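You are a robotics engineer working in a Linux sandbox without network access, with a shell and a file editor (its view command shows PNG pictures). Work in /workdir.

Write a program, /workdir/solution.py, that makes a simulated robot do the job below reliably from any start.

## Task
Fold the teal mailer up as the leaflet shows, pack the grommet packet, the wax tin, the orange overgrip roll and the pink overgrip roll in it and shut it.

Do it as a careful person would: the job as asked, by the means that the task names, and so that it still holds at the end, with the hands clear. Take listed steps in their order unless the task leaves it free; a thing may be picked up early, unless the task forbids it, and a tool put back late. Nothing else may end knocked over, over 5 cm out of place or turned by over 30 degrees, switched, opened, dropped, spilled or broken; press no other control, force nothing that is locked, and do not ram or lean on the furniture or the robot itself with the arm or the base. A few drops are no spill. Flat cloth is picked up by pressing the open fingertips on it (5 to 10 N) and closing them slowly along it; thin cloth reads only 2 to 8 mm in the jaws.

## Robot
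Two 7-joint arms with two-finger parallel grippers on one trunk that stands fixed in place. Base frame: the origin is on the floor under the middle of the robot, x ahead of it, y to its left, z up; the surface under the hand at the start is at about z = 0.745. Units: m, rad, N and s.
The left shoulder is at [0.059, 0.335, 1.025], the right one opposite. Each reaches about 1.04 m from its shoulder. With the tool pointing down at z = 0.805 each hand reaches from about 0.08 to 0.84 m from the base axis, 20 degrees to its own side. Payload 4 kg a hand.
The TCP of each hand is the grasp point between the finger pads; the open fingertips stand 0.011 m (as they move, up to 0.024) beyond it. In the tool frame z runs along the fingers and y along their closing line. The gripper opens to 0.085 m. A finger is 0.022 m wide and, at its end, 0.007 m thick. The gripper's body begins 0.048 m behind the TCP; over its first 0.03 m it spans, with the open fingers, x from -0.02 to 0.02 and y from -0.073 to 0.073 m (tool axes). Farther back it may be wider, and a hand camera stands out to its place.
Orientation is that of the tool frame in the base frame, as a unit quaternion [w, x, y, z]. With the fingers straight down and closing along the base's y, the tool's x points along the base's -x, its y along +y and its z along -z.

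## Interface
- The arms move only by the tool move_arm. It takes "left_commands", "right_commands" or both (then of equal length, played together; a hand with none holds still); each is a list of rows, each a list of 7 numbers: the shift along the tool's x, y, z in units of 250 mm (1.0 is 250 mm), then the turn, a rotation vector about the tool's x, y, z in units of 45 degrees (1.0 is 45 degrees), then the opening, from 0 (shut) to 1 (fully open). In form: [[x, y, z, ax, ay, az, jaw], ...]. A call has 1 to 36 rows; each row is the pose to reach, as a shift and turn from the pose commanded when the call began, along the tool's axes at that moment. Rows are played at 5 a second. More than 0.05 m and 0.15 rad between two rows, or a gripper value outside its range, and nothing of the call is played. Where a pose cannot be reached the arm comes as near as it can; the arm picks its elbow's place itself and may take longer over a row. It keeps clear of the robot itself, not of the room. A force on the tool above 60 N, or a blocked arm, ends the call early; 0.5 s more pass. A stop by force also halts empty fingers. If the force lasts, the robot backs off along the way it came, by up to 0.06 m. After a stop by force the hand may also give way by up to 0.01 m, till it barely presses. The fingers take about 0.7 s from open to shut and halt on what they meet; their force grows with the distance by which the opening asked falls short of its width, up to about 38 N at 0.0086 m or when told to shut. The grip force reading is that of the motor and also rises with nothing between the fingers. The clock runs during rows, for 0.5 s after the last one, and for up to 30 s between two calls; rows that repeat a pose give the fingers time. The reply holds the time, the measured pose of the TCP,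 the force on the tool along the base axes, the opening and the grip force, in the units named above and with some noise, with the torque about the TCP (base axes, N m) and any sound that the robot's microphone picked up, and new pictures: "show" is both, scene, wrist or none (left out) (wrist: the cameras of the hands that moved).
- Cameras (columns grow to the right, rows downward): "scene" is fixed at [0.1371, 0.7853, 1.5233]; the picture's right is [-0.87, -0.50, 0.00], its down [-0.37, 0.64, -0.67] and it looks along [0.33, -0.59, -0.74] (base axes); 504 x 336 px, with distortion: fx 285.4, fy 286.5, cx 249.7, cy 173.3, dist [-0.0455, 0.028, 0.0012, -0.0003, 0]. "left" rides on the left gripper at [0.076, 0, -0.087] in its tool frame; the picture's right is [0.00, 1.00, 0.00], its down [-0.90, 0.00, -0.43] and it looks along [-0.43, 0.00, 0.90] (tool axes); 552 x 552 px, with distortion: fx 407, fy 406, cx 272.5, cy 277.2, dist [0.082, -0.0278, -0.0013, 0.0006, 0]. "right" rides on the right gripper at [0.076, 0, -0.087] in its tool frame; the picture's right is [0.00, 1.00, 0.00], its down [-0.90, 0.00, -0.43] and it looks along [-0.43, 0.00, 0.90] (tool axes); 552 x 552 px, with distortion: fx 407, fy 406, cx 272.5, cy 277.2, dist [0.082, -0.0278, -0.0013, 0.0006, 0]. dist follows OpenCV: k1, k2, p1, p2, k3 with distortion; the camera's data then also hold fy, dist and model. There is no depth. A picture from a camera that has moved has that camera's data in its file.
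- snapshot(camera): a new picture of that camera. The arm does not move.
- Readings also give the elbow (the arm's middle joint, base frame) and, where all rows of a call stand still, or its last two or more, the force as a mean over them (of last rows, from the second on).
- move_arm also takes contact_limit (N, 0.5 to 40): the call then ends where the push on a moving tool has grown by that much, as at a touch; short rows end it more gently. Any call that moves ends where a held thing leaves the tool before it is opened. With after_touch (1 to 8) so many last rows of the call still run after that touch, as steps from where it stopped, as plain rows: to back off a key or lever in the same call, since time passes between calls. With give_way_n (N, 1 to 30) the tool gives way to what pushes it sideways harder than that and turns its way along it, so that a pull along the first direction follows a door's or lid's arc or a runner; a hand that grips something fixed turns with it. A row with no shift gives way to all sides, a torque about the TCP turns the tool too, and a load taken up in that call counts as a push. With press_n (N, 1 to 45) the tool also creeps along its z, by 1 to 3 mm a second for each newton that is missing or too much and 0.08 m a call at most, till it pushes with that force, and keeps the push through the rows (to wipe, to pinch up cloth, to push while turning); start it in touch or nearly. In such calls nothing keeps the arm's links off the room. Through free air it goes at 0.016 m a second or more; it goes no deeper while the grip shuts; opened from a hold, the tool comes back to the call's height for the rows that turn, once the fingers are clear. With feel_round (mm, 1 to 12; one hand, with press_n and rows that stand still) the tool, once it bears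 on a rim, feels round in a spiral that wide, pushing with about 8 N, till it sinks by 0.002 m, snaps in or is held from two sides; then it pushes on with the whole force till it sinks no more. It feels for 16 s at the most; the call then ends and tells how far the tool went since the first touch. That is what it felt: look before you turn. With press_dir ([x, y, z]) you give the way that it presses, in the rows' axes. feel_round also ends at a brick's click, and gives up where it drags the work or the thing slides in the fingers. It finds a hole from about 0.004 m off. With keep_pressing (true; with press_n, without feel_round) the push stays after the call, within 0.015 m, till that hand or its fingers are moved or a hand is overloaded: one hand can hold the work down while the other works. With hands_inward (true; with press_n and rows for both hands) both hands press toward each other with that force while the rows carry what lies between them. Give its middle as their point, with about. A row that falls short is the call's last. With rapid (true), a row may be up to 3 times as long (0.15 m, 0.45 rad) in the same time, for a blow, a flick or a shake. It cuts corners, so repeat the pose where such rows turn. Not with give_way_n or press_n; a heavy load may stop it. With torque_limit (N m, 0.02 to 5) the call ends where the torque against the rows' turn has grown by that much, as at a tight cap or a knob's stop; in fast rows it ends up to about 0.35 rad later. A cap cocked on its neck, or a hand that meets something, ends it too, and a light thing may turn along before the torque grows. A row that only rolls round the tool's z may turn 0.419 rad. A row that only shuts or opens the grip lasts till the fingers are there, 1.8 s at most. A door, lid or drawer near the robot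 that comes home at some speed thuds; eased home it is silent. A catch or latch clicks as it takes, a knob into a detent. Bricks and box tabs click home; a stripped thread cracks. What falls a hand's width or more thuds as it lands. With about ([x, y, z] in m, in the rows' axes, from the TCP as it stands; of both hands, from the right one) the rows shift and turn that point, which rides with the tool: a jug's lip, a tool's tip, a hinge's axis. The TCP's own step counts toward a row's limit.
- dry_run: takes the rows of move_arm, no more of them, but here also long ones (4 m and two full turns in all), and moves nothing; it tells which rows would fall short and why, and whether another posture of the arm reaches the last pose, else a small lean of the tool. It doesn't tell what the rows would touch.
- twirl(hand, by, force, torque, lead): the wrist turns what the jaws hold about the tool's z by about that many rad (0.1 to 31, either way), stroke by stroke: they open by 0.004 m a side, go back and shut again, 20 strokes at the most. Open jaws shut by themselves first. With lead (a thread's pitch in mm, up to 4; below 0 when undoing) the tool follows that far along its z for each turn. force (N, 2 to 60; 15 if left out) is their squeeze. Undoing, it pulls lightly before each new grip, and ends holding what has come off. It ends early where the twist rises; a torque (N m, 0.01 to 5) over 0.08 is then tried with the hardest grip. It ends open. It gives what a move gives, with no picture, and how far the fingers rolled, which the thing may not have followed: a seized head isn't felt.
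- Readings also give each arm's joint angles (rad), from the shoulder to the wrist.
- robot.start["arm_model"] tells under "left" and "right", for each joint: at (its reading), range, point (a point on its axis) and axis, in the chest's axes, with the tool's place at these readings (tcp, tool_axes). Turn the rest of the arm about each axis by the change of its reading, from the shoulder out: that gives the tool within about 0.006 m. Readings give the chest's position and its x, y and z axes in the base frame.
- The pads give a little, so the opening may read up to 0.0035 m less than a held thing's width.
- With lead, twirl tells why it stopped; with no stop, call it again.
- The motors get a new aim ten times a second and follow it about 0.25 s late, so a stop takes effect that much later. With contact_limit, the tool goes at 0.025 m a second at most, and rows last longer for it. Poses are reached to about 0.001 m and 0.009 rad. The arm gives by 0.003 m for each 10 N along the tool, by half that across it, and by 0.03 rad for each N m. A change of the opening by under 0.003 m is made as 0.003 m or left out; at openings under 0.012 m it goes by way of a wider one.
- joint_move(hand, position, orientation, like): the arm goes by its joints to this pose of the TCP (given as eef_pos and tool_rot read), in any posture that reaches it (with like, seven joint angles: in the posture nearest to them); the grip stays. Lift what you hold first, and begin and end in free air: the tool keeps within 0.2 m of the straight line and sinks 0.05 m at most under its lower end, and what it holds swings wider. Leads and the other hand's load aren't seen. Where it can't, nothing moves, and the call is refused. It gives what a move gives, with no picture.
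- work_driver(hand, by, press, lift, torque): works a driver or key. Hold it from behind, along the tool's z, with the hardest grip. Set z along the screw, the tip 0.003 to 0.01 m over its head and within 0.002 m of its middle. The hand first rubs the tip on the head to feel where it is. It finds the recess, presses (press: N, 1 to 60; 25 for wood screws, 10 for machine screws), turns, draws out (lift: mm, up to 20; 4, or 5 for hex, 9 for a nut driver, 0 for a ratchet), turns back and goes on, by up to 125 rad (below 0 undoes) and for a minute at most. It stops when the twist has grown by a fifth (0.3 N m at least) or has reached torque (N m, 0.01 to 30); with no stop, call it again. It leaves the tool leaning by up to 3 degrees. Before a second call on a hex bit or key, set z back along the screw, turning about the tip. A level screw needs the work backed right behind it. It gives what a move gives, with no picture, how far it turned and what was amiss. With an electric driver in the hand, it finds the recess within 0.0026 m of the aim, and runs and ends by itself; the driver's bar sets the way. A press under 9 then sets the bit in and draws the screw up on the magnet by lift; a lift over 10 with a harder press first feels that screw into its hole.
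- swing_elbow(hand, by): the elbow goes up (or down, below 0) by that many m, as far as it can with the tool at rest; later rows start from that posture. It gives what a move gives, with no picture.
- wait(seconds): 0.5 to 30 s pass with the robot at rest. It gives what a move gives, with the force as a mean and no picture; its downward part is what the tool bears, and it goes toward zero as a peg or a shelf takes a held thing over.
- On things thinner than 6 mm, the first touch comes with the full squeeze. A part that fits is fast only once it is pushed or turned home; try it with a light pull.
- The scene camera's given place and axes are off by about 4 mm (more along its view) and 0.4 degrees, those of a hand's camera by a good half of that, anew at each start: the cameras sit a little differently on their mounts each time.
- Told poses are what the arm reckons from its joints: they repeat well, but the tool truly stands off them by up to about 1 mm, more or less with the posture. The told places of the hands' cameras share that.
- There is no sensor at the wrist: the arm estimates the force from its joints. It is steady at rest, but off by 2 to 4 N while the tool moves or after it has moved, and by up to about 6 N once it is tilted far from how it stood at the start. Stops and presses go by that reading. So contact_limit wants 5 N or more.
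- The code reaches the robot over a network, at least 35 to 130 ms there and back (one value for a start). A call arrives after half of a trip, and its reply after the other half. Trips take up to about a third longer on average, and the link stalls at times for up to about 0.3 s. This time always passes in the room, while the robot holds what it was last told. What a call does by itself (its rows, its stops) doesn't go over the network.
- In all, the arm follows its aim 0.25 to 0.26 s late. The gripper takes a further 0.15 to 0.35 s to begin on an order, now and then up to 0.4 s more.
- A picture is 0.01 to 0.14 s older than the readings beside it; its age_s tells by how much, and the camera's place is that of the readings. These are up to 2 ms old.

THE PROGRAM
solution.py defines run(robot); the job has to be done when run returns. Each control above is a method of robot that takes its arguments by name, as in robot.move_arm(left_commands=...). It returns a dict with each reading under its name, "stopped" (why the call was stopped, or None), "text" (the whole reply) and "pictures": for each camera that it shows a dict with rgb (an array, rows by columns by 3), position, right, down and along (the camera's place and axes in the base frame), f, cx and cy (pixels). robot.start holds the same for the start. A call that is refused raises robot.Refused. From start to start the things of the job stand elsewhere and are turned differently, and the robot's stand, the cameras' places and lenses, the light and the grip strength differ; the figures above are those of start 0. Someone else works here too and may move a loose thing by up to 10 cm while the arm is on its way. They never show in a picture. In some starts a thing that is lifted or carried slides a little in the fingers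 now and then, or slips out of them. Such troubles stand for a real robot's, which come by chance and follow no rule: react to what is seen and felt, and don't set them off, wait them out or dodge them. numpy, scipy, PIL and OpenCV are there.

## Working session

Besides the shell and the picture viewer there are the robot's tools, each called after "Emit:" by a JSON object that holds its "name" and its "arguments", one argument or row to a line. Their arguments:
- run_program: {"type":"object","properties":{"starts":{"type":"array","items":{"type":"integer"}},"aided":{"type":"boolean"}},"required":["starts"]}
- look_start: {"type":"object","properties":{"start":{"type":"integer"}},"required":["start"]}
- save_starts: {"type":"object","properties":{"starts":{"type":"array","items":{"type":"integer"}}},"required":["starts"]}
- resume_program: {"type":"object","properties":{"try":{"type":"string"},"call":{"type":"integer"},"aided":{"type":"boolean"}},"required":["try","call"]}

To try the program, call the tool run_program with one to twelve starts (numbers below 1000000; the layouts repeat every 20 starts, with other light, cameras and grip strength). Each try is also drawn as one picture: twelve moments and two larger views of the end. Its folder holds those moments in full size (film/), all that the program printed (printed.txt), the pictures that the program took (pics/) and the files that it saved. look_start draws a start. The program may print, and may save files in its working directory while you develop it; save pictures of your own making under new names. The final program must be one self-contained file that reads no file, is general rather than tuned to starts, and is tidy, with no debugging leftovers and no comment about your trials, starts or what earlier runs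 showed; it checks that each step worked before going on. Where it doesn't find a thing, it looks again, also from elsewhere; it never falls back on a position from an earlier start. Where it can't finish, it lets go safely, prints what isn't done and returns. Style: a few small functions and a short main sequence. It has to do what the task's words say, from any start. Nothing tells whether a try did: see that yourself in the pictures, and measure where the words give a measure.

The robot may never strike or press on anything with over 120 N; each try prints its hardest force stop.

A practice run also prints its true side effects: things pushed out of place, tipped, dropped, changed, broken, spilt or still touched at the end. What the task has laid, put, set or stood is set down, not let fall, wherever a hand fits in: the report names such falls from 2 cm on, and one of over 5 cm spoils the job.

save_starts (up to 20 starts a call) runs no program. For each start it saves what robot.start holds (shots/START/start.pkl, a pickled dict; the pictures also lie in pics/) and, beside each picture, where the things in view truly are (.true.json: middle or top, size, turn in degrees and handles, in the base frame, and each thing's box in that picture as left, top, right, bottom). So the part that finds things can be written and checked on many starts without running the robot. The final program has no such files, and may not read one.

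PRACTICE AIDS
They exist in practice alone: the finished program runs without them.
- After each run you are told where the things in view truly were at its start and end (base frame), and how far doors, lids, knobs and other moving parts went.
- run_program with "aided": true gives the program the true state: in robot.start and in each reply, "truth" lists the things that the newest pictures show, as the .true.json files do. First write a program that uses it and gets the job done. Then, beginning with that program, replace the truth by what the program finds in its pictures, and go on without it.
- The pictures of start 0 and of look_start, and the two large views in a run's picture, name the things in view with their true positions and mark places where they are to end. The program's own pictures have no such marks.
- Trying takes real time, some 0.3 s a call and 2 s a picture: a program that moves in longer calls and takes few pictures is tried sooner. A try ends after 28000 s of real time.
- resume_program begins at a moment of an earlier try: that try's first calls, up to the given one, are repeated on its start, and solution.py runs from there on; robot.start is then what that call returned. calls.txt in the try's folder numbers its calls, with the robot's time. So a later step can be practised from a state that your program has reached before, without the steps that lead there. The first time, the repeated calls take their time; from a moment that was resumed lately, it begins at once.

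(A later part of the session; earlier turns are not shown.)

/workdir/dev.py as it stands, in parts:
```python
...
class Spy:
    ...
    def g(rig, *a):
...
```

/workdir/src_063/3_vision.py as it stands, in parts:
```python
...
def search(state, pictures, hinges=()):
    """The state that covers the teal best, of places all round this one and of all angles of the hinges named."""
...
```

Emit:
{"name": "run_program", "arguments": {
  "starts": [3,5,7,10,12,14,15,16],
  "aided": true
}}

```text
start 3: the program ran to its end; ended at 777 s after 463 calls; force stops 0; side effects: none; picture: runs/067_start3/film.png
truly, at the start (base frame, m): teal mailer middle [0.358, 0.216, 0.746], turned -75.0 degrees; grommet packet middle [0.345, -0.217, 0.765], turned 75.0 degrees; teal mailer inside top [0.362, 0.217, 0.748], turned -75.0 degrees; wax tin middle [0.373, -0.138, 0.764], turned 71.0 degrees; orange overgrip roll middle [0.439, -0.25, 0.767], turned 71.0 degrees; pink overgrip roll middle [0.467, -0.171, 0.767], turned 91.0 degrees; order board middle [0.404, -0.193, 0.749], turned 71.0 degrees; red scrap tray middle [0.491, -0.425, 0.759], turned -90.0 degrees; teal mailer right lid wing middle [0.577, 0.153, 0.746], turned to 0.0 degrees (shut 90.0, open 0.0); teal mailer right back ear middle [0.484, 0.115, 0.746], turned to 0.0 degrees (shut 90.0, open 0.0); teal mailer back wall middle [0.453, 0.241, 0.746], turned to -0.0 degrees (shut 90.0, open 0.0); teal mailer lid middle [0.546, 0.265, 0.746], turned to 0.0 degrees (shut 90.0, open 0.0); teal mailer right outer wall middle [0.392, 0.085, 0.746], turned to 0.0 degrees (shut 90.0, open 0.0); teal mailer tuck flap middle [0.636, 0.288, 0.746], turned to -0.0 degrees (shut 90.0, open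 0.0); teal mailer right wall top middle [0.401, 0.052, 0.746], turned to 0.0 degrees (shut 90.0, open 0.0); teal mailer left lid wing middle [0.519, 0.377, 0.746], turned to 0.0 degrees (shut 90.0, open 0.0)
truly, at the end (base frame, m): teal mailer middle [0.545, 0.163, 0.746], turned -86.0 degrees; teal mailer right wall top middle [0.553, 0.063, 0.809], turned to 92.3 degrees (shut 90.0, open 0.0); teal mailer left wall top middle [0.537, 0.263, 0.809], turned to 91.7 degrees (shut 90.0, open 0.0); teal mailer right lid wing middle [0.552, 0.071, 0.784], turned to 89.0 degrees (shut 90.0, open 0.0); teal mailer right front ear middle [0.516, 0.06, 0.777], turned to 89.6 degrees (shut 90.0, open 0.0); teal mailer left lid wing middle [0.538, 0.255, 0.784], turned to 89.0 degrees (shut 90.0, open 0.0); teal mailer right outer wall middle [0.553, 0.06, 0.778], turned to 89.6 degrees (shut 90.0, open 0.0); teal mailer right inner wall middle [0.552, 0.067, 0.778], turned to 87.0 degrees (shut 90.0, open 0.0); teal mailer left front ear middle [0.5, 0.26, 0.777], turned to 89.6 degrees (shut 90.0, open 0.0); teal mailer lid middle [0.546, 0.163, 0.808], turned to 90.8 degrees (shut 90.0, open 0.0); teal mailer left outer wall middle [0.537, 0.266, 0.778], turned to 89.6 degrees (shut 90.0, open 0.0); teal mailer left inner wall middle [0.538, 0.259, 0.778], turned to 87.6 degrees (shut 90.0, open 0.0); teal mailer tuck flap middle [0.481, 0.158, 0.778], turned to 88.8 degrees (shut 90.0, open 0.0); teal mailer front wall middle [0.478, 0.158, 0.778], turned to 89.4 degrees (shut 90.0, open 0.0); teal mailer back wall middle [0.611, 0.168, 0.778], turned to 90.9 degrees (shut 90.0, open 0.0); order board middle [0.404, -0.193, 0.749], turned 71.0 degrees
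truly, parts that move: teal mailer right lid wing turns from 90 (shut) to 0 (open) degrees: 0 at the start, 0 to 90.7 on the way, 89 at the end; teal mailer right back ear turns from 90 (shut) to 0 (open) degrees: 0 at the start, -1.2 to 155.2 on the way, 89.6 at the end; teal mailer back wall turns from 90 (shut) to 0 (open) degrees: -0 at the start, -0.1 to 93.7 on the way, 90.9 at the end; teal mailer lid turns from 90 (shut) to 0 (open) degrees: 0 at the start, -1.7 to 90.8 on the way, 90.8 at the end; teal mailer right outer wall turns from 90 (shut) to 0 (open) degrees: 0 at the start, 0 to 90.4 on the way, 89.6 at the end; teal mailer tuck flap turns from 90 (shut) to 0 (open) degrees: -0 at the start, -0 to 111.8 on the way, 88.8 at the end; teal mailer right wall top turns from 90 (shut) to 0 (open) degrees: 0 at the start, -0.1 to 98.8 on the way, 92.3 at the end; teal mailer left lid wing turns from 90 (shut) to 0 (open) degrees: 0 at the start, 0 to 90.5 on the way, 89 at the end
The mailer is folded, packed and shut.

start 5: the program ran to its end; ended at 727 s after 440 calls; force stops 0; side effects: none; picture: runs/067_start5/film.png
truly, at the start (base frame, m): teal mailer middle [0.362, 0.158, 0.746], turned -78.0 degrees; grommet packet middle [0.454, -0.179, 0.765], turned -18.0 degrees; teal mailer inside top [0.366, 0.159, 0.748], turned -78.0 degrees; wax tin middle [0.531, -0.21, 0.764], turned -22.0 degrees; orange overgrip roll middle [0.416, -0.271, 0.767], turned -22.0 degrees; pink overgrip roll middle [0.494, -0.303, 0.767], turned -2.0 degrees; teal mailer right lid wing middle [0.578, 0.086, 0.746], turned to 0.0 degrees (shut 90.0, open 0.0); teal mailer right back ear middle [0.483, 0.051, 0.746], turned to 0.0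 degrees (shut 90.0, open 0.0); teal mailer lid middle [0.552, 0.199, 0.746], turned to 0.0 degrees (shut 90.0, open 0.0); teal mailer back wall middle [0.458, 0.179, 0.746], turned to -0.0 degrees (shut 90.0, open 0.0); teal mailer tuck flap middle [0.643, 0.218, 0.746], turned to -0.0 degrees (shut 90.0, open 0.0); teal mailer right outer wall middle [0.39, 0.026, 0.746], turned to 0.0 degrees (shut 90.0, open 0.0); teal mailer right wall top middle [0.397, -0.008, 0.746], turned to 0.0 degrees (shut 90.0, open 0.0); teal mailer left lid wing middle [0.529, 0.312, 0.746], turned to 0.0 degrees (shut 90.0, open 0.0); teal mailer right inner wall middle [0.404, -0.041, 0.746], turned to 0.0 degrees (shut 90.0, open 0.0); order board middle [0.474, -0.239, 0.749], turned -22.0 degrees
truly, at the end (base frame, m): teal mailer middle [0.544, 0.165, 0.746], turned -86.0 degrees; teal mailer right wall top middle [0.551, 0.065, 0.809], turned to 91.8 degrees (shut 90.0, open 0.0); teal mailer left wall top middle [0.537, 0.265, 0.809], turned to 91.6 degrees (shut 90.0, open 0.0); teal mailer right lid wing middle [0.55, 0.073, 0.784], turned to 89.0 degrees (shut 90.0, open 0.0); teal mailer right front ear middle [0.514, 0.062, 0.777], turned to 89.6 degrees (shut 90.0, open 0.0); teal mailer left lid wing middle [0.537, 0.257, 0.784], turned to 89.0 degrees (shut 90.0, open 0.0); teal mailer right outer wall middle [0.551, 0.062, 0.778], turned to 89.6 degrees (shut 90.0, open 0.0); teal mailer left front ear middle [0.5, 0.262, 0.777], turned to 89.6 degrees (shut 90.0, open 0.0); teal mailer right inner wall middle [0.551, 0.069, 0.778], turned to 87.6 degrees (shut 90.0, open 0.0); teal mailer lid middle [0.544, 0.165, 0.808], turned to 90.6 degrees (shut 90.0, open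 0.0); teal mailer left outer wall middle [0.536, 0.268, 0.778], turned to 89.6 degrees (shut 90.0, open 0.0); teal mailer left inner wall middle [0.537, 0.261, 0.778], turned to 87.8 degrees (shut 90.0, open 0.0); teal mailer tuck flap middle [0.48, 0.16, 0.778], turned to 89.0 degrees (shut 90.0, open 0.0); teal mailer front wall middle [0.477, 0.16, 0.778], turned to 89.3 degrees (shut 90.0, open 0.0); teal mailer back wall middle [0.61, 0.17, 0.778], turned to 91.0 degrees (shut 90.0, open 0.0); mailer leaflet middle [0.812, 0.062, 0.878], turned -92.0 degrees
truly, parts that move: teal mailer right lid wing turns from 90 (shut) to 0 (open) degrees: 0 at the start, -0.3 to 89.8 on the way, 89 at the end; teal mailer right back ear turns from 90 (shut) to 0 (open) degrees: 0 at the start, -1.2 to 154 on the way, 89.6 at the end; teal mailer lid turns from 90 (shut) to 0 (open) degrees: 0 at the start, -1.6 to 90.6 on the way, 90.6 at the end; teal mailer back wall turns from 90 (shut) to 0 (open) degrees: -0 at the start, -0.1 to 93.7 on the way, 91 at the end; teal mailer tuck flap turns from 90 (shut) to 0 (open) degrees: -0 at the start, -0 to 108 on the way, 89 at the end; teal mailer right outer wall turns from 90 (shut) to 0 (open) degrees: 0 at the start, 0 to 90.4 on the way, 89.6 at the end; teal mailer right wall top turns from 90 (shut) to 0 (open) degrees: 0 at the start, 0 to 98.8 on the way, 91.8 at the end; teal mailer left lid wing turns from 90 (shut) to 0 (open) degrees: 0 at the start, 0 to 90.8 on the way, 89 at the end
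The mailer is folded, packed and shut.

start 7: the program ran to its end; ended at 763 s after 441 calls; force stops 0; side effects: none; picture: runs/067_start7/film.png
truly, at the start (base frame, m): teal mailer middle [0.459, 0.258, 0.746], turned -84.0 degrees; grommet packet middle [0.373, -0.117, 0.765], turned 87.0 degrees; teal mailer inside top [0.463, 0.258, 0.748], turned -84.0 degrees; wax tin middle [0.384, -0.034, 0.764], turned 83.0 degrees; orange overgrip roll middle [0.472, -0.13, 0.767], turned 83.0 degrees; pink overgrip roll middle [0.483, -0.046, 0.767], turned 103.0 degrees; teal mailer left outer wall middle [0.446, 0.392, 0.746], turned to 0.0 degrees (shut 90.0, open 0.0); teal mailer left back ear middle [0.543, 0.396, 0.746], turned to 0.0 degrees (shut 90.0, open 0.0); teal mailer left wall top middle [0.443, 0.427, 0.746], turned to 0.0 degrees (shut 90.0, open 0.0); teal mailer back wall middle [0.557, 0.267, 0.746], turned to -0.0 degrees (shut 90.0, open 0.0); teal mailer left inner wall middle [0.439, 0.461, 0.746], turned to 0.0 degrees (shut 90.0, open 0.0); teal mailer left front ear middle [0.35, 0.377, 0.746], turned to -0.0 degrees (shut 90.0, open 0.0); teal mailer left lid wing middle [0.643, 0.392, 0.746], turned to 0.0 degrees (shut 90.0, open 0.0); teal mailer front wall middle [0.362, 0.248, 0.746], turned to 0.0 degrees (shut 90.0, open 0.0); teal mailer lid middle [0.653, 0.277, 0.746], turned to 0.0 degrees (shut 90.0, open 0.0); order board middle [0.426, -0.082, 0.749], turned 83.0 degrees
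truly, at the end (base frame, m): teal mailer middle [0.544, 0.165, 0.746], turned -86.0 degrees; teal mailer right wall top middle [0.551, 0.065, 0.809], turned to 92.0 degrees (shut 90.0, open 0.0); teal mailer left wall top middle [0.537, 0.265, 0.809], turned to 91.8 degrees (shut 90.0, open 0.0); teal mailer right lid wing middle [0.549, 0.072, 0.785], turned to 89.0 degrees (shut 90.0, open 0.0); teal mailer right front ear middle [0.514, 0.062, 0.777], turned to 89.6 degrees (shut 90.0, open 0.0); teal mailer left lid wing middle [0.537, 0.257, 0.785], turned to 89.0 degrees (shut 90.0, open 0.0); teal mailer right outer wall middle [0.551, 0.061, 0.778], turned to 89.6 degrees (shut 90.0, open 0.0); teal mailer lid middle [0.544, 0.165, 0.809], turned to 89.5 degrees (shut 90.0, open 0.0); teal mailer left front ear middle [0.5, 0.262, 0.777], turned to 89.6 degrees (shut 90.0, open 0.0); teal mailer right inner wall middle [0.55, 0.068, 0.778], turned to 87.4 degrees (shut 90.0, open 0.0); teal mailer left outer wall middle [0.537, 0.268, 0.778], turned to 89.6 degrees (shut 90.0, open 0.0); teal mailer left inner wall middle [0.537, 0.261, 0.778], turned to 87.5 degrees (shut 90.0, open 0.0); teal mailer tuck flap middle [0.48, 0.16, 0.78], turned to 90.1 degrees (shut 90.0, open 0.0); teal mailer front wall middle [0.477, 0.16, 0.778], turned to 89.3 degrees (shut 90.0, open 0.0); teal mailer back wall middle [0.61, 0.169, 0.778], turned to 91.0 degrees (shut 90.0, open 0.0); order board middle [0.426, -0.082, 0.749], turned 83.0 degrees
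truly, parts that move: teal mailer left outer wall turns from 90 (shut) to 0 (open) degrees: 0 at the start, 0 to 93.1 on the way, 89.6 at the end; teal mailer left back ear turns from 90 (shut) to 0 (open) degrees: 0 at the start, -1.3 to 155.7 on the way, 89.8 at the end; teal mailer left wall top turns from 90 (shut) to 0 (open) degrees: 0 at the start, -1.4 to 99 on the way, 91.8 at the end; teal mailer back wall turns from 90 (shut) to 0 (open) degrees: -0 at the start, -0 to 96.1 on the way, 91 at the end; teal mailer left inner wall turns from 90 (shut) to 0 (open) degrees: 0 at the start, 0 to 103.8 on the way, 87.5 at the end; teal mailer left front ear turns from 90 (shut) to 0 (open) degrees: -0 at the start, -1 to 158.4 on the way, 89.6 at the end; teal mailer left lid wing turns from 90 (shut) to 0 (open) degrees: 0 at the start, 0 to 90.4 on the way, 89 at the end; teal mailer front wall turns from 90 (shut) to 0 (open) degrees: 0 at the start, 0 to 91 on the way, 89.3 at the end
The mailer is folded, packed and shut.

start 10: the program ran to its end; ended at 801 s after 453 calls; force stops 0; side effects: none; picture: runs/067_start10/film.png
truly, at the start (base frame, m): teal mailer middle [0.416, 0.162, 0.746], turned -86.0 degrees; grommet packet middle [0.487, -0.274, 0.765], turned -113.0 degrees; teal mailer inside top [0.42, 0.162, 0.748], turned -86.0 degrees; wax tin middle [0.449, -0.349, 0.764], turned -117.0 degrees; orange overgrip roll middle [0.397, -0.229, 0.767], turned -117.0 degrees; pink overgrip roll middle [0.36, -0.304, 0.767], turned -97.0 degrees; teal mailer right back ear middle [0.52, 0.038, 0.746], turned to 0.0 degrees (shut 90.0, open 0.0); teal mailer back wall middle [0.514, 0.168, 0.746], turned to -0.0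 degrees (shut 90.0, open 0.0); teal mailer right lid wing middle [0.619, 0.058, 0.746], turned to 0.0 degrees (shut 90.0, open 0.0); order board middle [0.425, -0.29, 0.749], turned -117.0 degrees; teal mailer lid middle [0.61, 0.174, 0.746], turned to 0.0 degrees (shut 90.0, open 0.0); teal mailer right outer wall middle [0.424, 0.027, 0.746], turned to 0.0 degrees (shut 90.0, open 0.0); teal mailer right wall top middle [0.426, -0.008, 0.746], turned to 0.0 degrees (shut 90.0, open 0.0); red scrap tray middle [0.541, -0.525, 0.759], turned -90.0 degrees; teal mailer right inner wall middle [0.428, -0.042, 0.746], turned to 0.0 degrees (shut 90.0, open 0.0); teal mailer tuck flap middle [0.702, 0.179, 0.746], turned to -0.0 degrees (shut 90.0, open 0.0)
truly, at the end (base frame, m): teal mailer middle [0.543, 0.166, 0.746], turned -86.0 degrees; teal mailer right wall top middle [0.55, 0.067, 0.809], turned to 91.1 degrees (shut 90.0, open 0.0); teal mailer left wall top middle [0.536, 0.266, 0.809], turned to 91.4 degrees (shut 90.0, open 0.0); teal mailer right lid wing middle [0.549, 0.074, 0.785], turned to 89.0 degrees (shut 90.0, open 0.0); teal mailer right front ear middle [0.513, 0.064, 0.777], turned to 89.6 degrees (shut 90.0, open 0.0); teal mailer left lid wing middle [0.536, 0.259, 0.785], turned to 89.0 degrees (shut 90.0, open 0.0); teal mailer lid middle [0.543, 0.166, 0.808], turned to 89.9 degrees (shut 90.0, open 0.0); teal mailer left front ear middle [0.499, 0.264, 0.777], turned to 89.6 degrees (shut 90.0, open 0.0); teal mailer right outer wall middle [0.55, 0.063, 0.778], turned to 89.6 degrees (shut 90.0, open 0.0); teal mailer right inner wall middle [0.55, 0.07, 0.778], turned to 88.2 degrees (shut 90.0, open 0.0); teal mailer left outer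 wall middle [0.536, 0.27, 0.778], turned to 89.6 degrees (shut 90.0, open 0.0); teal mailer left inner wall middle [0.536, 0.263, 0.778], turned to 88.0 degrees (shut 90.0, open 0.0); teal mailer tuck flap middle [0.479, 0.162, 0.779], turned to 89.7 degrees (shut 90.0, open 0.0); teal mailer front wall middle [0.476, 0.162, 0.778], turned to 89.1 degrees (shut 90.0, open 0.0); teal mailer back wall middle [0.609, 0.171, 0.778], turned to 91.1 degrees (shut 90.0, open 0.0); mailer leaflet middle [0.852, 0.148, 0.878], turned -97.0 degrees
truly, parts that move: teal mailer right back ear turns from 90 (shut) to 0 (open) degrees: 0 at the start, -1.3 to 155.6 on the way, 89.6 at the end; teal mailer back wall turns from 90 (shut) to 0 (open) degrees: -0 at the start, -0.1 to 94.9 on the way, 91.1 at the end; teal mailer right lid wing turns from 90 (shut) to 0 (open) degrees: 0 at the start, 0 to 89.8 on the way, 89 at the end; teal mailer lid turns from 90 (shut) to 0 (open) degrees: 0 at the start, -2.2 to 89.9 on the way, 89.9 at the end; teal mailer right outer wall turns from 90 (shut) to 0 (open) degrees: 0 at the start, 0 to 91.6 on the way, 89.6 at the end; teal mailer right wall top turns from 90 (shut) to 0 (open) degrees: 0 at the start, -1.3 to 99.2 on the way, 91.1 at the end; teal mailer right inner wall turns from 90 (shut) to 0 (open) degrees: 0 at the start, 0 to 109.5 on the way, 88.2 at the end; teal mailer tuck flap turns from 90 (shut) to 0 (open) degrees: -0 at the start, -0 to 114.5 on the way, 89.7 at the end
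The mailer is folded, packed and shut.

start 12: the program ran to its end; ended at 822 s after 490 calls; force stops 0; side effects: none; picture: runs/067_start12/film.png
truly, at the start (base frame, m): teal mailer middle [0.365, 0.259, 0.746], turned -80.0 degrees; grommet packet middle [0.429, -0.137, 0.765], turned 100.0 degrees; teal mailer inside top [0.369, 0.26, 0.748], turned -80.0 degrees; wax tin middle [0.419, -0.053, 0.764], turned 96.0 degrees; orange overgrip roll middle [0.528, -0.126, 0.767], turned 96.0 degrees; pink overgrip roll middle [0.519, -0.042, 0.767], turned 116.0 degrees; teal mailer back wall middle [0.462, 0.276, 0.746], turned to -0.0 degrees (shut 90.0, open 0.0); order board middle [0.472, -0.09, 0.749], turned 96.0 degrees; teal mailer lid middle [0.556, 0.293, 0.746], turned to 0.0 degrees (shut 90.0, open 0.0); teal mailer right back ear middle [0.483, 0.148, 0.746], turned to 0.0 degrees (shut 90.0, open 0.0); teal mailer right lid wing middle [0.578, 0.18, 0.746], turned to 0.0 degrees (shut 90.0, open 0.0); teal mailer right outer wall middle [0.389, 0.126, 0.746], turned to 0.0 degrees (shut 90.0, open 0.0); teal mailer left back ear middle [0.437, 0.404, 0.746], turned to 0.0 degrees (shut 90.0, open 0.0); teal mailer left lid wing middle [0.538, 0.407, 0.746], turned to 0.0 degrees (shut 90.0, open 0.0); teal mailer tuck flap middle [0.648, 0.309, 0.746], turned to -0.0 degrees (shut 90.0, open 0.0); teal mailer right wall top middle [0.395, 0.092, 0.746], turned to 0.0 degrees (shut 90.0, open 0.0)
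truly, at the end (base frame, m): teal mailer middle [0.543, 0.167, 0.746], turned -86.0 degrees; teal mailer right wall top middle [0.551, 0.067, 0.809], turned to 92.6 degrees (shut 90.0, open 0.0); teal mailer left wall top middle [0.536, 0.267, 0.809], turned to 91.4 degrees (shut 90.0, open 0.0); teal mailer right lid wing middle [0.549, 0.075, 0.784], turned to 89.0 degrees (shut 90.0, open 0.0); teal mailer right front ear middle [0.514, 0.064, 0.777], turned to 89.6 degrees (shut 90.0, open 0.0); teal mailer left lid wing middle [0.536, 0.259, 0.784], turned to 89.0 degrees (shut 90.0, open 0.0); teal mailer left front ear middle [0.499, 0.264, 0.777], turned to 89.6 degrees (shut 90.0, open 0.0); teal mailer right outer wall middle [0.551, 0.064, 0.778], turned to 89.6 degrees (shut 90.0, open 0.0); teal mailer lid middle [0.544, 0.167, 0.808], turned to 90.2 degrees (shut 90.0, open 0.0); teal mailer right inner wall middle [0.55, 0.071, 0.778], turned to 86.8 degrees (shut 90.0, open 0.0); teal mailer left outer wall middle [0.536, 0.27, 0.778], turned to 89.6 degrees (shut 90.0, open 0.0); teal mailer left inner wall middle [0.537, 0.263, 0.778], turned to 88.0 degrees (shut 90.0, open 0.0); teal mailer tuck flap middle [0.48, 0.162, 0.778], turned to 89.4 degrees (shut 90.0, open 0.0); teal mailer front wall middle [0.477, 0.162, 0.778], turned to 89.2 degrees (shut 90.0, open 0.0); teal mailer back wall middle [0.609, 0.172, 0.778], turned to 91.1 degrees (shut 90.0, open 0.0); order board middle [0.472, -0.09, 0.749], turned 96.0 degrees
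truly, parts that move: teal mailer back wall turns from 90 (shut) to 0 (open) degrees: -0 at the start, -0.1 to 95.1 on the way, 91.1 at the end; teal mailer lid turns from 90 (shut) to 0 (open) degrees: 0 at the start, -1.9 to 90.2 on the way, 90.2 at the end; teal mailer right back ear turns from 90 (shut) to 0 (open) degrees: 0 at the start, -1.2 to 154.8 on the way, 89.6 at the end; teal mailer right lid wing turns from 90 (shut) to 0 (open) degrees: 0 at the start, 0 to 90.5 on the way, 89 at the end; teal mailer right outer wall turns from 90 (shut) to 0 (open) degrees: 0 at the start, 0 to 92.5 on the way, 89.6 at the end; teal mailer left back ear turns from 90 (shut) to 0 (open) degrees: 0 at the start, -1.2 to 155.9 on the way, 89.9 at the end; teal mailer left lid wing turns from 90 (shut) to 0 (open) degrees: 0 at the start, 0 to 90.8 on the way, 89 at the end; teal mailer tuck flap turns from 90 (shut) to 0 (open) degrees: -0 at the start, -0 to 117.8 on the way, 89.4 at the end
Setback in 'pack': stopped in row 6 (right hand): the held thing left the tool; the commanded pose is now the measured one.
The mailer is folded, packed and shut.

start 14: the program ran to its end; ended at 744 s after 454 calls; force stops 0; side effects: none; picture: runs/067_start14/film.png
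truly, at the start (base frame, m): teal mailer middle [0.359, 0.202, 0.746], turned -91.0 degrees; grommet packet middle [0.38, -0.124, 0.765], turned -99.0 degrees; teal mailer inside top [0.363, 0.202, 0.748], turned -91.0 degrees; wax tin middle [0.361, -0.205, 0.764], turned -103.0 degrees; orange overgrip roll middle [0.282, -0.101, 0.767], turned -103.0 degrees; pink overgrip roll middle [0.263, -0.183, 0.767], turned -83.0 degrees; teal mailer lid middle [0.553, 0.197, 0.746], turned to 0.0 degrees (shut 90.0, open 0.0); teal mailer back wall middle [0.457, 0.199, 0.746], turned to -0.0 degrees (shut 90.0, open 0.0); teal mailer right lid wing middle [0.552, 0.081, 0.746], turned to 0.0 degrees (shut 90.0, open 0.0); teal mailer right back ear middle [0.452, 0.07, 0.746], turned to 0.0 degrees (shut 90.0, open 0.0); teal mailer tuck flap middle [0.646, 0.195, 0.746], turned to -0.0 degrees (shut 90.0, open 0.0); teal mailer left lid wing middle [0.558, 0.313, 0.746], turned to 0.0 degrees (shut 90.0, open 0.0); teal mailer left back ear middle [0.459, 0.329, 0.746], turned to 0.0 degrees (shut 90.0, open 0.0); order board middle [0.324, -0.154, 0.749], turned -103.0 degrees; teal mailer right outer wall middle [0.355, 0.067, 0.746], turned to 0.0 degrees (shut 90.0, open 0.0); teal mailer left outer wall middle [0.362, 0.337, 0.746], turned to 0.0 degrees (shut 90.0, open 0.0)
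truly, at the end (base frame, m): teal mailer middle [0.543, 0.165, 0.746], turned -86.0 degrees; teal mailer right wall top middle [0.55, 0.065, 0.809], turned to 91.7 degrees (shut 90.0, open 0.0); teal mailer left wall top middle [0.537, 0.265, 0.809], turned to 92.1 degrees (shut 90.0, open 0.0); teal mailer right lid wing middle [0.548, 0.073, 0.785], turned to 89.0 degrees (shut 90.0, open 0.0); teal mailer right front ear middle [0.513, 0.063, 0.777], turned to 89.6 degrees (shut 90.0, open 0.0); teal mailer left lid wing middle [0.537, 0.257, 0.785], turned to 89.0 degrees (shut 90.0, open 0.0); teal mailer lid middle [0.544, 0.165, 0.808], turned to 90.1 degrees (shut 90.0, open 0.0); teal mailer left front ear middle [0.5, 0.263, 0.777], turned to 89.6 degrees (shut 90.0, open 0.0); teal mailer right outer wall middle [0.55, 0.062, 0.778], turned to 89.6 degrees (shut 90.0, open 0.0); teal mailer right inner wall middle [0.549, 0.069, 0.778], turned to 87.7 degrees (shut 90.0, open 0.0); teal mailer left outer wall middle [0.537, 0.268, 0.778], turned to 89.6 degrees (shut 90.0, open 0.0); teal mailer left inner wall middle [0.537, 0.261, 0.778], turned to 87.2 degrees (shut 90.0, open 0.0); teal mailer tuck flap middle [0.48, 0.161, 0.779], turned to 89.6 degrees (shut 90.0, open 0.0); teal mailer front wall middle [0.477, 0.161, 0.778], turned to 89.4 degrees (shut 90.0, open 0.0); teal mailer back wall middle [0.609, 0.169, 0.778], turned to 91.0 degrees (shut 90.0, open 0.0); order board middle [0.324, -0.154, 0.749], turned -103.0 degrees
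truly, parts that move: teal mailer lid turns from 90 (shut) to 0 (open) degrees: 0 at the start, -2.7 to 90.1 on the way, 90.1 at the end; teal mailer back wall turns from 90 (shut) to 0 (open) degrees: -0 at the start, -0.1 to 93.7 on the way, 91 at the end; teal mailer right lid wing turns from 90 (shut) to 0 (open) degrees: 0 at the start, 0 to 90.1 on the way, 89 at the end; teal mailer right back ear turns from 90 (shut) to 0 (open) degrees: 0 at the start, -1.2 to 154.9 on the way, 89.6 at the end; teal mailer tuck flap turns from 90 (shut) to 0 (open) degrees: -0 at the start, -0 to 113.1 on the way, 89.6 at the end; teal mailer left lid wing turns from 90 (shut) to 0 (open) degrees: 0 at the start, 0 to 90.7 on the way, 89 at the end; teal mailer left back ear turns from 90 (shut) to 0 (open) degrees: 0 at the start, -1.2 to 155.7 on the way, 89.7 at the end; teal mailer right outer wall turns from 90 (shut) to 0 (open) degrees: 0 at the start, 0 to 90.4 on the way, 89.6 at the end
The mailer is folded, packed and shut.

start 15: the program ran to its end; ended at 757 s after 454 calls; force stops 0; side effects: none; picture: runs/067_start15/film.png
truly, at the start (base frame, m): teal mailer middle [0.361, 0.266, 0.746], turned -93.0 degrees; grommet packet middle [0.406, -0.172, 0.765], turned 98.0 degrees; teal mailer inside top [0.365, 0.266, 0.748], turned -93.0 degrees; wax tin middle [0.401, -0.089, 0.764], turned 94.0 degrees; orange overgrip roll middle [0.506, -0.166, 0.767], turned 94.0 degrees; pink overgrip roll middle [0.501, -0.082, 0.767], turned 114.0 degrees; teal mailer back wall middle [0.459, 0.261, 0.746], turned to -0.0 degrees (shut 90.0, open 0.0); teal mailer lid middle [0.555, 0.255, 0.746], turned to 0.0 degrees (shut 90.0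, open 0.0); teal mailer left back ear middle [0.465, 0.39, 0.746], turned to 0.0 degrees (shut 90.0, open 0.0); order board middle [0.451, -0.127, 0.749], turned 94.0 degrees; teal mailer left lid wing middle [0.563, 0.37, 0.746], turned to 0.0 degrees (shut 90.0, open 0.0); teal mailer right back ear middle [0.45, 0.131, 0.746], turned to 0.0 degrees (shut 90.0, open 0.0); teal mailer left outer wall middle [0.369, 0.401, 0.746], turned to 0.0 degrees (shut 90.0, open 0.0); teal mailer right lid wing middle [0.55, 0.14, 0.746], turned to 0.0 degrees (shut 90.0, open 0.0); teal mailer left wall top middle [0.371, 0.436, 0.746], turned to 0.0 degrees (shut 90.0, open 0.0); teal mailer tuck flap middle [0.647, 0.25, 0.746], turned to -0.0 degrees (shut 90.0, open 0.0)
truly, at the end (base frame, m): teal mailer middle [0.543, 0.166, 0.746], turned -87.0 degrees; teal mailer right wall top middle [0.549, 0.066, 0.809], turned to 91.8 degrees (shut 90.0, open 0.0); teal mailer left wall top middle [0.537, 0.266, 0.809], turned to 91.7 degrees (shut 90.0, open 0.0); teal mailer right lid wing middle [0.548, 0.074, 0.784], turned to 89.0 degrees (shut 90.0, open 0.0); teal mailer right front ear middle [0.512, 0.064, 0.777], turned to 89.6 degrees (shut 90.0, open 0.0); teal mailer left lid wing middle [0.537, 0.258, 0.784], turned to 89.0 degrees (shut 90.0, open 0.0); teal mailer right outer wall middle [0.549, 0.062, 0.778], turned to 89.6 degrees (shut 90.0, open 0.0); teal mailer left front ear middle [0.5, 0.263, 0.777], turned to 89.6 degrees (shut 90.0, open 0.0); teal mailer lid middle [0.543, 0.166, 0.808], turned to 90.2 degrees (shut 90.0, open 0.0); teal mailer right inner wall middle [0.549, 0.07, 0.778], turned to 87.6 degrees (shut 90.0, open 0.0); teal mailer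 left outer wall middle [0.537, 0.269, 0.778], turned to 89.6 degrees (shut 90.0, open 0.0); teal mailer left inner wall middle [0.537, 0.262, 0.778], turned to 87.6 degrees (shut 90.0, open 0.0); teal mailer tuck flap middle [0.479, 0.162, 0.778], turned to 89.5 degrees (shut 90.0, open 0.0); teal mailer front wall middle [0.476, 0.162, 0.778], turned to 89.1 degrees (shut 90.0, open 0.0); teal mailer back wall middle [0.609, 0.17, 0.778], turned to 91.2 degrees (shut 90.0, open 0.0); order board middle [0.451, -0.127, 0.749], turned 94.0 degrees
truly, parts that move: teal mailer back wall turns from 90 (shut) to 0 (open) degrees: -0 at the start, -0.1 to 93.6 on the way, 91.2 at the end; teal mailer lid turns from 90 (shut) to 0 (open) degrees: 0 at the start, -2.2 to 90.2 on the way, 90.2 at the end; teal mailer left back ear turns from 90 (shut) to 0 (open) degrees: 0 at the start, -1.2 to 156.7 on the way, 89.8 at the end; teal mailer left lid wing turns from 90 (shut) to 0 (open) degrees: 0 at the start, 0 to 91.1 on the way, 89 at the end; teal mailer right back ear turns from 90 (shut) to 0 (open) degrees: 0 at the start, -1.2 to 156 on the way, 89.6 at the end; teal mailer left outer wall turns from 90 (shut) to 0 (open) degrees: 0 at the start, 0 to 93.1 on the way, 89.6 at the end; teal mailer right lid wing turns from 90 (shut) to 0 (open) degrees: 0 at the start, 0 to 90.5 on the way, 89 at the end; teal mailer left wall top turns from 90 (shut) to 0 (open) degrees: 0 at the start, 0 to 98.9 on the way, 91.7 at the end
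The mailer is folded, packed and shut.

start 16: the program ran to its end; ended at 744 s after 440 calls; force stops 0; side effects: none; picture: runs/067_start16/film.png
truly, at the start (base frame, m): teal mailer middle [0.357, 0.196, 0.746], turned -90.0 degrees; grommet packet middle [0.316, -0.123, 0.765], turned -3.0 degrees; teal mailer inside top [0.361, 0.196, 0.748], turned -90.0 degrees; wax tin middle [0.4, -0.133, 0.764], turned -7.0 degrees; orange overgrip roll middle [0.305, -0.222, 0.767], turned -7.0 degrees; pink overgrip roll middle [0.388, -0.232, 0.767], turned 13.0 degrees; teal mailer lid middle [0.552, 0.197, 0.746], turned to 0.0 degrees (shut 90.0, open 0.0); teal mailer back wall middle [0.455, 0.196, 0.746], turned to -0.0 degrees (shut 90.0, open 0.0); teal mailer right lid wing middle [0.554, 0.081, 0.746], turned to 0.0 degrees (shut 90.0, open 0.0); teal mailer left lid wing middle [0.553, 0.312, 0.746], turned to 0.0 degrees (shut 90.0, open 0.0); teal mailer right back ear middle [0.454, 0.067, 0.746], turned to 0.0 degrees (shut 90.0, open 0.0); teal mailer tuck flap middle [0.644, 0.197, 0.746], turned to -0.0 degrees (shut 90.0, open 0.0); teal mailer left back ear middle [0.454, 0.326, 0.746], turned to 0.0 degrees (shut 90.0, open 0.0); order board middle [0.352, -0.175, 0.749], turned -7.0 degrees; mailer leaflet middle [0.794, 0.224, 0.878], turned -88.0 degrees; teal mailer right outer wall middle [0.358, 0.061, 0.746], turned to 0.0 degrees (shut 90.0, open 0.0)
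truly, at the end (base frame, m): teal mailer middle [0.542, 0.164, 0.746], turned -86.0 degrees; teal mailer right wall top middle [0.549, 0.064, 0.809], turned to 92.0 degrees (shut 90.0, open 0.0); teal mailer left wall top middle [0.535, 0.264, 0.81], turned to 89.4 degrees (shut 90.0, open 0.0); teal mailer right lid wing middle [0.548, 0.072, 0.784], turned to 89.0 degrees (shut 90.0, open 0.0); teal mailer right front ear middle [0.512, 0.062, 0.777], turned to 89.6 degrees (shut 90.0, open 0.0); teal mailer left lid wing middle [0.536, 0.256, 0.784], turned to 88.8 degrees (shut 90.0, open 0.0); teal mailer left front ear middle [0.499, 0.261, 0.777], turned to 89.6 degrees (shut 90.0, open 0.0); teal mailer right outer wall middle [0.549, 0.061, 0.778], turned to 89.6 degrees (shut 90.0, open 0.0); teal mailer lid middle [0.543, 0.164, 0.807], turned to 91.0 degrees (shut 90.0, open 0.0); teal mailer right inner wall middle [0.549, 0.068, 0.778], turned to 87.4 degrees (shut 90.0, open 0.0); teal mailer left outer wall middle [0.535, 0.267, 0.778], turned to 89.6 degrees (shut 90.0, open 0.0); teal mailer left inner wall middle [0.536, 0.26, 0.779], turned to 90.1 degrees (shut 90.0, open 0.0); teal mailer front wall middle [0.475, 0.159, 0.778], turned to 89.3 degrees (shut 90.0, open 0.0); teal mailer tuck flap middle [0.479, 0.16, 0.777], turned to 88.6 degrees (shut 90.0, open 0.0); teal mailer back wall middle [0.608, 0.168, 0.778], turned to 90.8 degrees (shut 90.0, open 0.0); mailer leaflet middle [0.794, 0.224, 0.878], turned -88.0 degrees
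truly, parts that move: teal mailer lid turns from 90 (shut) to 0 (open) degrees: 0 at the start, -2.2 to 91 on the way, 91 at the end; teal mailer back wall turns from 90 (shut) to 0 (open) degrees: -0 at the start, -0.1 to 94.5 on the way, 90.8 at the end; teal mailer right lid wing turns from 90 (shut) to 0 (open) degrees: 0 at the start, 0 to 90.8 on the way, 89 at the end; teal mailer left lid wing turns from 90 (shut) to 0 (open) degrees: 0 at the start, 0 to 90.5 on the way, 88.8 at the end; teal mailer right back ear turns from 90 (shut) to 0 (open) degrees: 0 at the start, -1.3 to 154.9 on the way, 89.6 at the end; teal mailer tuck flap turns from 90 (shut) to 0 (open) degrees: -0 at the start, -0.3 to 113.2 on the way, 88.6 at the end; teal mailer left back ear turns from 90 (shut) to 0 (open) degrees: 0 at the start, -1.3 to 156.9 on the way, 89.9 at the end; teal mailer right outer wall turns from 90 (shut) to 0 (open) degrees: 0 at the start, -0.1 to 90.4 on the way, 89.6 at the end
The mailer is folded, packed and shut.
```

```bash
cd /workdir && cp -r src src_067
cat > summ.py <<'E'
import sys,glob,re
for d in sorted(glob.glob(f'runs/{sys.argv[1]}*')):
    L=open(d+'/log.txt').read().split('\n'); out=[]; last=None; seq=''
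    for l in L:
        m=re.match(r'#(\d+) (\w+):',l)
        if not m or m[1]==last: continue
        last=m[1]; w=m[2]; c=l.count('click')
        seq+={'squeeze_side':'q','seat_tabs':'s','press_ridge':'P|'}.get(w,'')+('*%d'%c if c else '')
        if w=='crease_top' and 'TRUE' in l:
            s='l' if ' L[' in l else 'r'; g=lambda k:(re.search(' '+s+k+r'=(\d+)',l) or [0,'?'])[1]; out.append(f'{s}{g("T")}/{g("I")}')
        if w=='tuck_in' and 'TRUE' in l and 'Lhold' in l: out.append('L%s/K%s'%tuple((re.search(' '+k+r'=(\d+)',l) or [0,'?'])[1] for k in 'LK'))
    it=[l for l in L if l.startswith('   items')]
    print(d[5:],seq,' '.join(out),'looks',sum(l.startswith('==look') for l in L),'stops',sum('stopped in' in l for l in L)); print('    ',it[-3][9:] if len(it)>2 else '')
E
python3 summ.py 067; cat src/6_pack.py
```

```text
067_start10 qqs*2sP|qqs*2sP| l46/47 l98/27 l89/28 r46/44 r99/26 r87/29 L50/K87 L70/K114 L82/K96 L82/K96 looks 20 stops 2
     grommet -35,-21,14 y-1 t0 | wax 31,27,13 y-25 t0 | orange 29,-27,16 y-23 t0 | pink -31,38,16 y84 t0
067_start12 qqs*2sP|qqs*2sP| l52/42 l98/27 l87/28 r55/31 r99/24 r91/23 L50/K88 L66/K118 L81/K97 L81/K97 looks 21 stops 2
     grommet -33,-23,14 y180 t0 | wax 31,24,13 y232 t0 | orange 30,-31,16 y189 t0 | pink -33,40,16 y205 t0
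067_start14 qqs*2sP|qqs*2sP| l44/48 l98/29 l86/30 r48/36 r98/24 r86/25 L50/K86 L70/K113 L83/K96 L83/K96 looks 20 stops 1
     grommet -32,-25,14 y-1 t0 | wax 32,22,13 y33 t0 | orange 32,-34,16 y-12 t0 | pink -32,40,16 y54 t0
067_start15 qqs*2sP|qqs*2sP| l52/38 l98/27 l88/27 r50/34 r98/25 r89/26 L51/K86 L70/K113 L82/K97 L82/K97 looks 20 stops 1
     grommet -33,-24,14 y180 t0 | wax 30,23,13 y186 t0 | orange 31,-32,16 y186 t0 | pink -34,40,16 y203 t0
067_start16 qqss*2P|qqs*2sP| l45/45 l98/27 l88/28 r53/32 r99/24 r89/23 L51/K88 L70/K113 L83/K96 L83/K96 looks 19 stops 0
     grommet -32,-23,14 y180 t0 | wax 31,22,13 y86 t0 | orange 31,-32,16 y85 t0 | pink -34,37,16 y154 t0
067_start3 qqs*2sP|qqs*2sP| l45/46 l99/27 l83/31 r56/32 r99/24 r92/23 L51/K86 L71/K112 L83/K96 L83/K96 looks 20 stops 1
     grommet -31,-24,14 y180 t0 | wax 33,22,13 y163 t0 | orange 33,-31,16 y161 t0 | pink -32,39,16 y183 t0
067_start5 qqs*2sP|qqs*2sP| l54/40 l99/25 l78/26 r54/33 r99/24 r90/24 L51/K87 L70/K108 L82/K96 L82/K96 looks 19 stops 0
     grommet -32,-22,14 y180 t0 | wax 32,23,13 y70 t0 | orange 31,-32,16 y68 t0 | pink -33,40,16 y89 t0
067_start7 qqs*2sP|qqs*2sP| l48/43 l98/26 l76/27 r52/36 r98/25 r82/25 L50/K85 L70/K112 L82/K96 L82/K96 looks 19 stops 1
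     grommet -31,-27,14 y180 t0 | wax 33,21,13 y174 t0 | orange 33,-34,16 y174 t0 | pink -31,39,16 y196 t0
# ---------------------------------------------------------------- packing

SLOTS = dict(zip(THINGS, [(-32, -19), (32, 27), (32, -27), (-32, 38)]))
LOOKOUTS = [(400, -180), (400, 20), (560, -200), (300, -300), (560, 0), (280, 0), (480, -400)]
OVER_MAILER = viewing([0, -15, 20], 350, tilt(15, 0)).opened(60)
WATCHING = viewing([0, 20, 50], 430, tilt(-40, -12, X - 0.6 * Y))
RIGHT_SHOULDER = np.array([59, -335, 1025 - TABLE])


def sight(rig, thing, pose, near=None):
    """Where the right hand's camera sees the thing from that pose, or None."""
    picture, = pictures_from(rig, {RIGHT: pose})
    spot = locate(thing, picture, rig.state, near and rig.to_room(near).tip)
    return spot and rig.to_mailer(spot)


def find(rig, thing):
    """Looks for the thing from above, at one part of the table after another."""
    targets = [rig.to_mailer(Pose([x, y, 20], about(Z, -90) * DOWN)) for x, y in LOOKOUTS]
    poses = [viewing(target.tip, 400, target.turn).opened(60) for target in targets]
    for pose in poses[:2] + [OVER_MAILER] + poses[2:]:
        if spot := sight(rig, thing, pose):
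            return spot
    raise Setback(f"the {thing.name} is not to be seen")


def inside(spot):
    return np.all(np.abs(spot.tip[:2]) < [93, 65])


def in_tray(x, y, gap=0):
    """A grip on the mailer's floor, leaning so that the hand clears both the front wall and the lid."""
    return Pose([x, y, 13], tilt(0, -np.interp(y, [-43, -27, 38], [0, 3, 17])), gap)


def grips(rig, thing, spot):
    """The grips with which the right hand can take the thing where it stands, the handiest first."""
    gap, yaw = thing.width + 22, np.degrees(spot.turn.as_rotvec()[2])
    if inside(spot):
        fits = abs(spot.tip[0]) < 42 and (thing is not PACKET or abs(sin(yaw)) < 0.4)
        return [in_tray(*spot.tip[:2], gap - 10)] if fits else []
    turns = [(yaw + 165) % 180 - 165] if thing is PACKET else [-10, -55, -100, -145]
    poses = [Pose(spot.tip + 10 * Z, about(Z, turn) * in_tray(*SLOTS[thing.name]).turn, gap) for turn in turns]
    return [pose for pose in poses if 265 < np.linalg.norm(rig.to_room(pose.backed(334)).tip - RIGHT_SHOULDER) < 725]


def holds_thing(rig, thing):
    return thing.width - 10 < rig.measured(RIGHT).gap < thing.width + 4


def pick_up(rig, thing, spot):
    """Takes the thing, after a close look has shown that it is still there. Each new attempt comes from another side."""
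    attempt, rig.attempts[thing.name] = rig.attempts[thing.name], rig.attempts[thing.name] + 1
    for _ in range(4):
        if not (choice := grips(rig, thing, spot)):
            raise Setback(f"the {thing.name} is out of reach")
        grip = choice[attempt % len(choice)]
        last, spot = spot, sight(rig, thing, grip.backed(90), spot)
        if not spot:
            raise Setback(f"the {thing.name} is no longer where it was")
        if np.linalg.norm(spot.tip - last.tip) < 12:
            break
    choice = grips(rig, thing, spot) or [grip]
    grip = min(choice, key=lambda pose: (pose.turn.inv() * grip.turn).magnitude())
    rig.go(RIGHT, grip.backed(60), grip.backed(28))
    rig.go(RIGHT, grip, step=5, contact_limit=10)
    if rig.measured(RIGHT).tip[2] > grip.tip[2] + 4:
        raise Setback(f"something is in the way at the {thing.name}")
    rig.gripping = True
    rig.go(RIGHT, *[grip.opened(thing.width - 12)] * 2)
    if not holds_thing(rig, thing):
        raise Setback(f"the fingers missed the {thing.name}")


def follow_mailer(rig):
    """Takes note of the mailer's place if it has been moved."""
    pictures = [rig.picture("left")]
    found = fit(search(rig.state, pictures), pictures, PLACE)
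    if agreement(found, pictures) > max(0.6, agreement(rig.state, pictures) + 0.25):
        rig.state = found


def set_down(rig, thing, pose):
    """Lowers the thing till it stands, and lets go."""
    rig.go(RIGHT, pose.moved(z=-3), step=4, contact_limit=7)
    opened = rig.aimed(RIGHT).opened(thing.width + 7)
    rig.go(RIGHT, opened, opened)
    rig.go(RIGHT, opened.moved(z=30), Pose([*opened.tip[:2], 110], opened.turn, opened.gap), step=15)


def put_in(rig, thing):
    """Carries the thing to its slot, no higher than it must, and sets it down there."""
    held, slot = rig.aimed(RIGHT), in_tray(*SLOTS[thing.name], thing.width - 12)
    beside = Pose([175, slot.tip[1], 52], slot.turn, slot.gap)
    try:
        if inside(held):
            rig.go(RIGHT, held.moved(z=33), step=10)
        else:
            before = [Pose([side, -135, 52], held.turn, held.gap) for side in (held.tip[0], 175)] if held.tip[0] < 140 else []
            rig.go(RIGHT, Pose([*held.tip[:2], 52], held.turn, held.gap), *before, beside, step=18)
            follow_mailer(rig)
            rig.go(RIGHT, beside, beside.moved(-30, 0, 38), slot.moved(z=77), step=18)
        rig.go(RIGHT, slot.moved(z=33), step=15)
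    except Setback:
        if holds_thing(rig, thing):
            here = rig.aimed(RIGHT)
            set_down(rig, thing, Pose([*here.tip[:2], 10], here.turn, slot.gap))
        raise
    set_down(rig, thing, slot)


def pack(rig, name):
    """Puts one thing in its slot in the mailer and sees that it is there."""
    thing = THINGS[name]
    travel(rig, {LEFT: [WATCHING]})
    spot = find(rig, thing)
    for _ in range(3):
        if inside(spot) and not grips(rig, thing, spot):
            break
        pick_up(rig, thing, spot)
        put_in(rig, thing)
        spot = sight(rig, thing, OVER_MAILER, in_tray(*SLOTS[name]))
        if not spot or not inside(spot):
            raise Setback(f"the {name} is not in the mailer")
        if np.linalg.norm(spot.tip[:2] - SLOTS[name]) < 10:
            break
    rig.packed.add(name)
```

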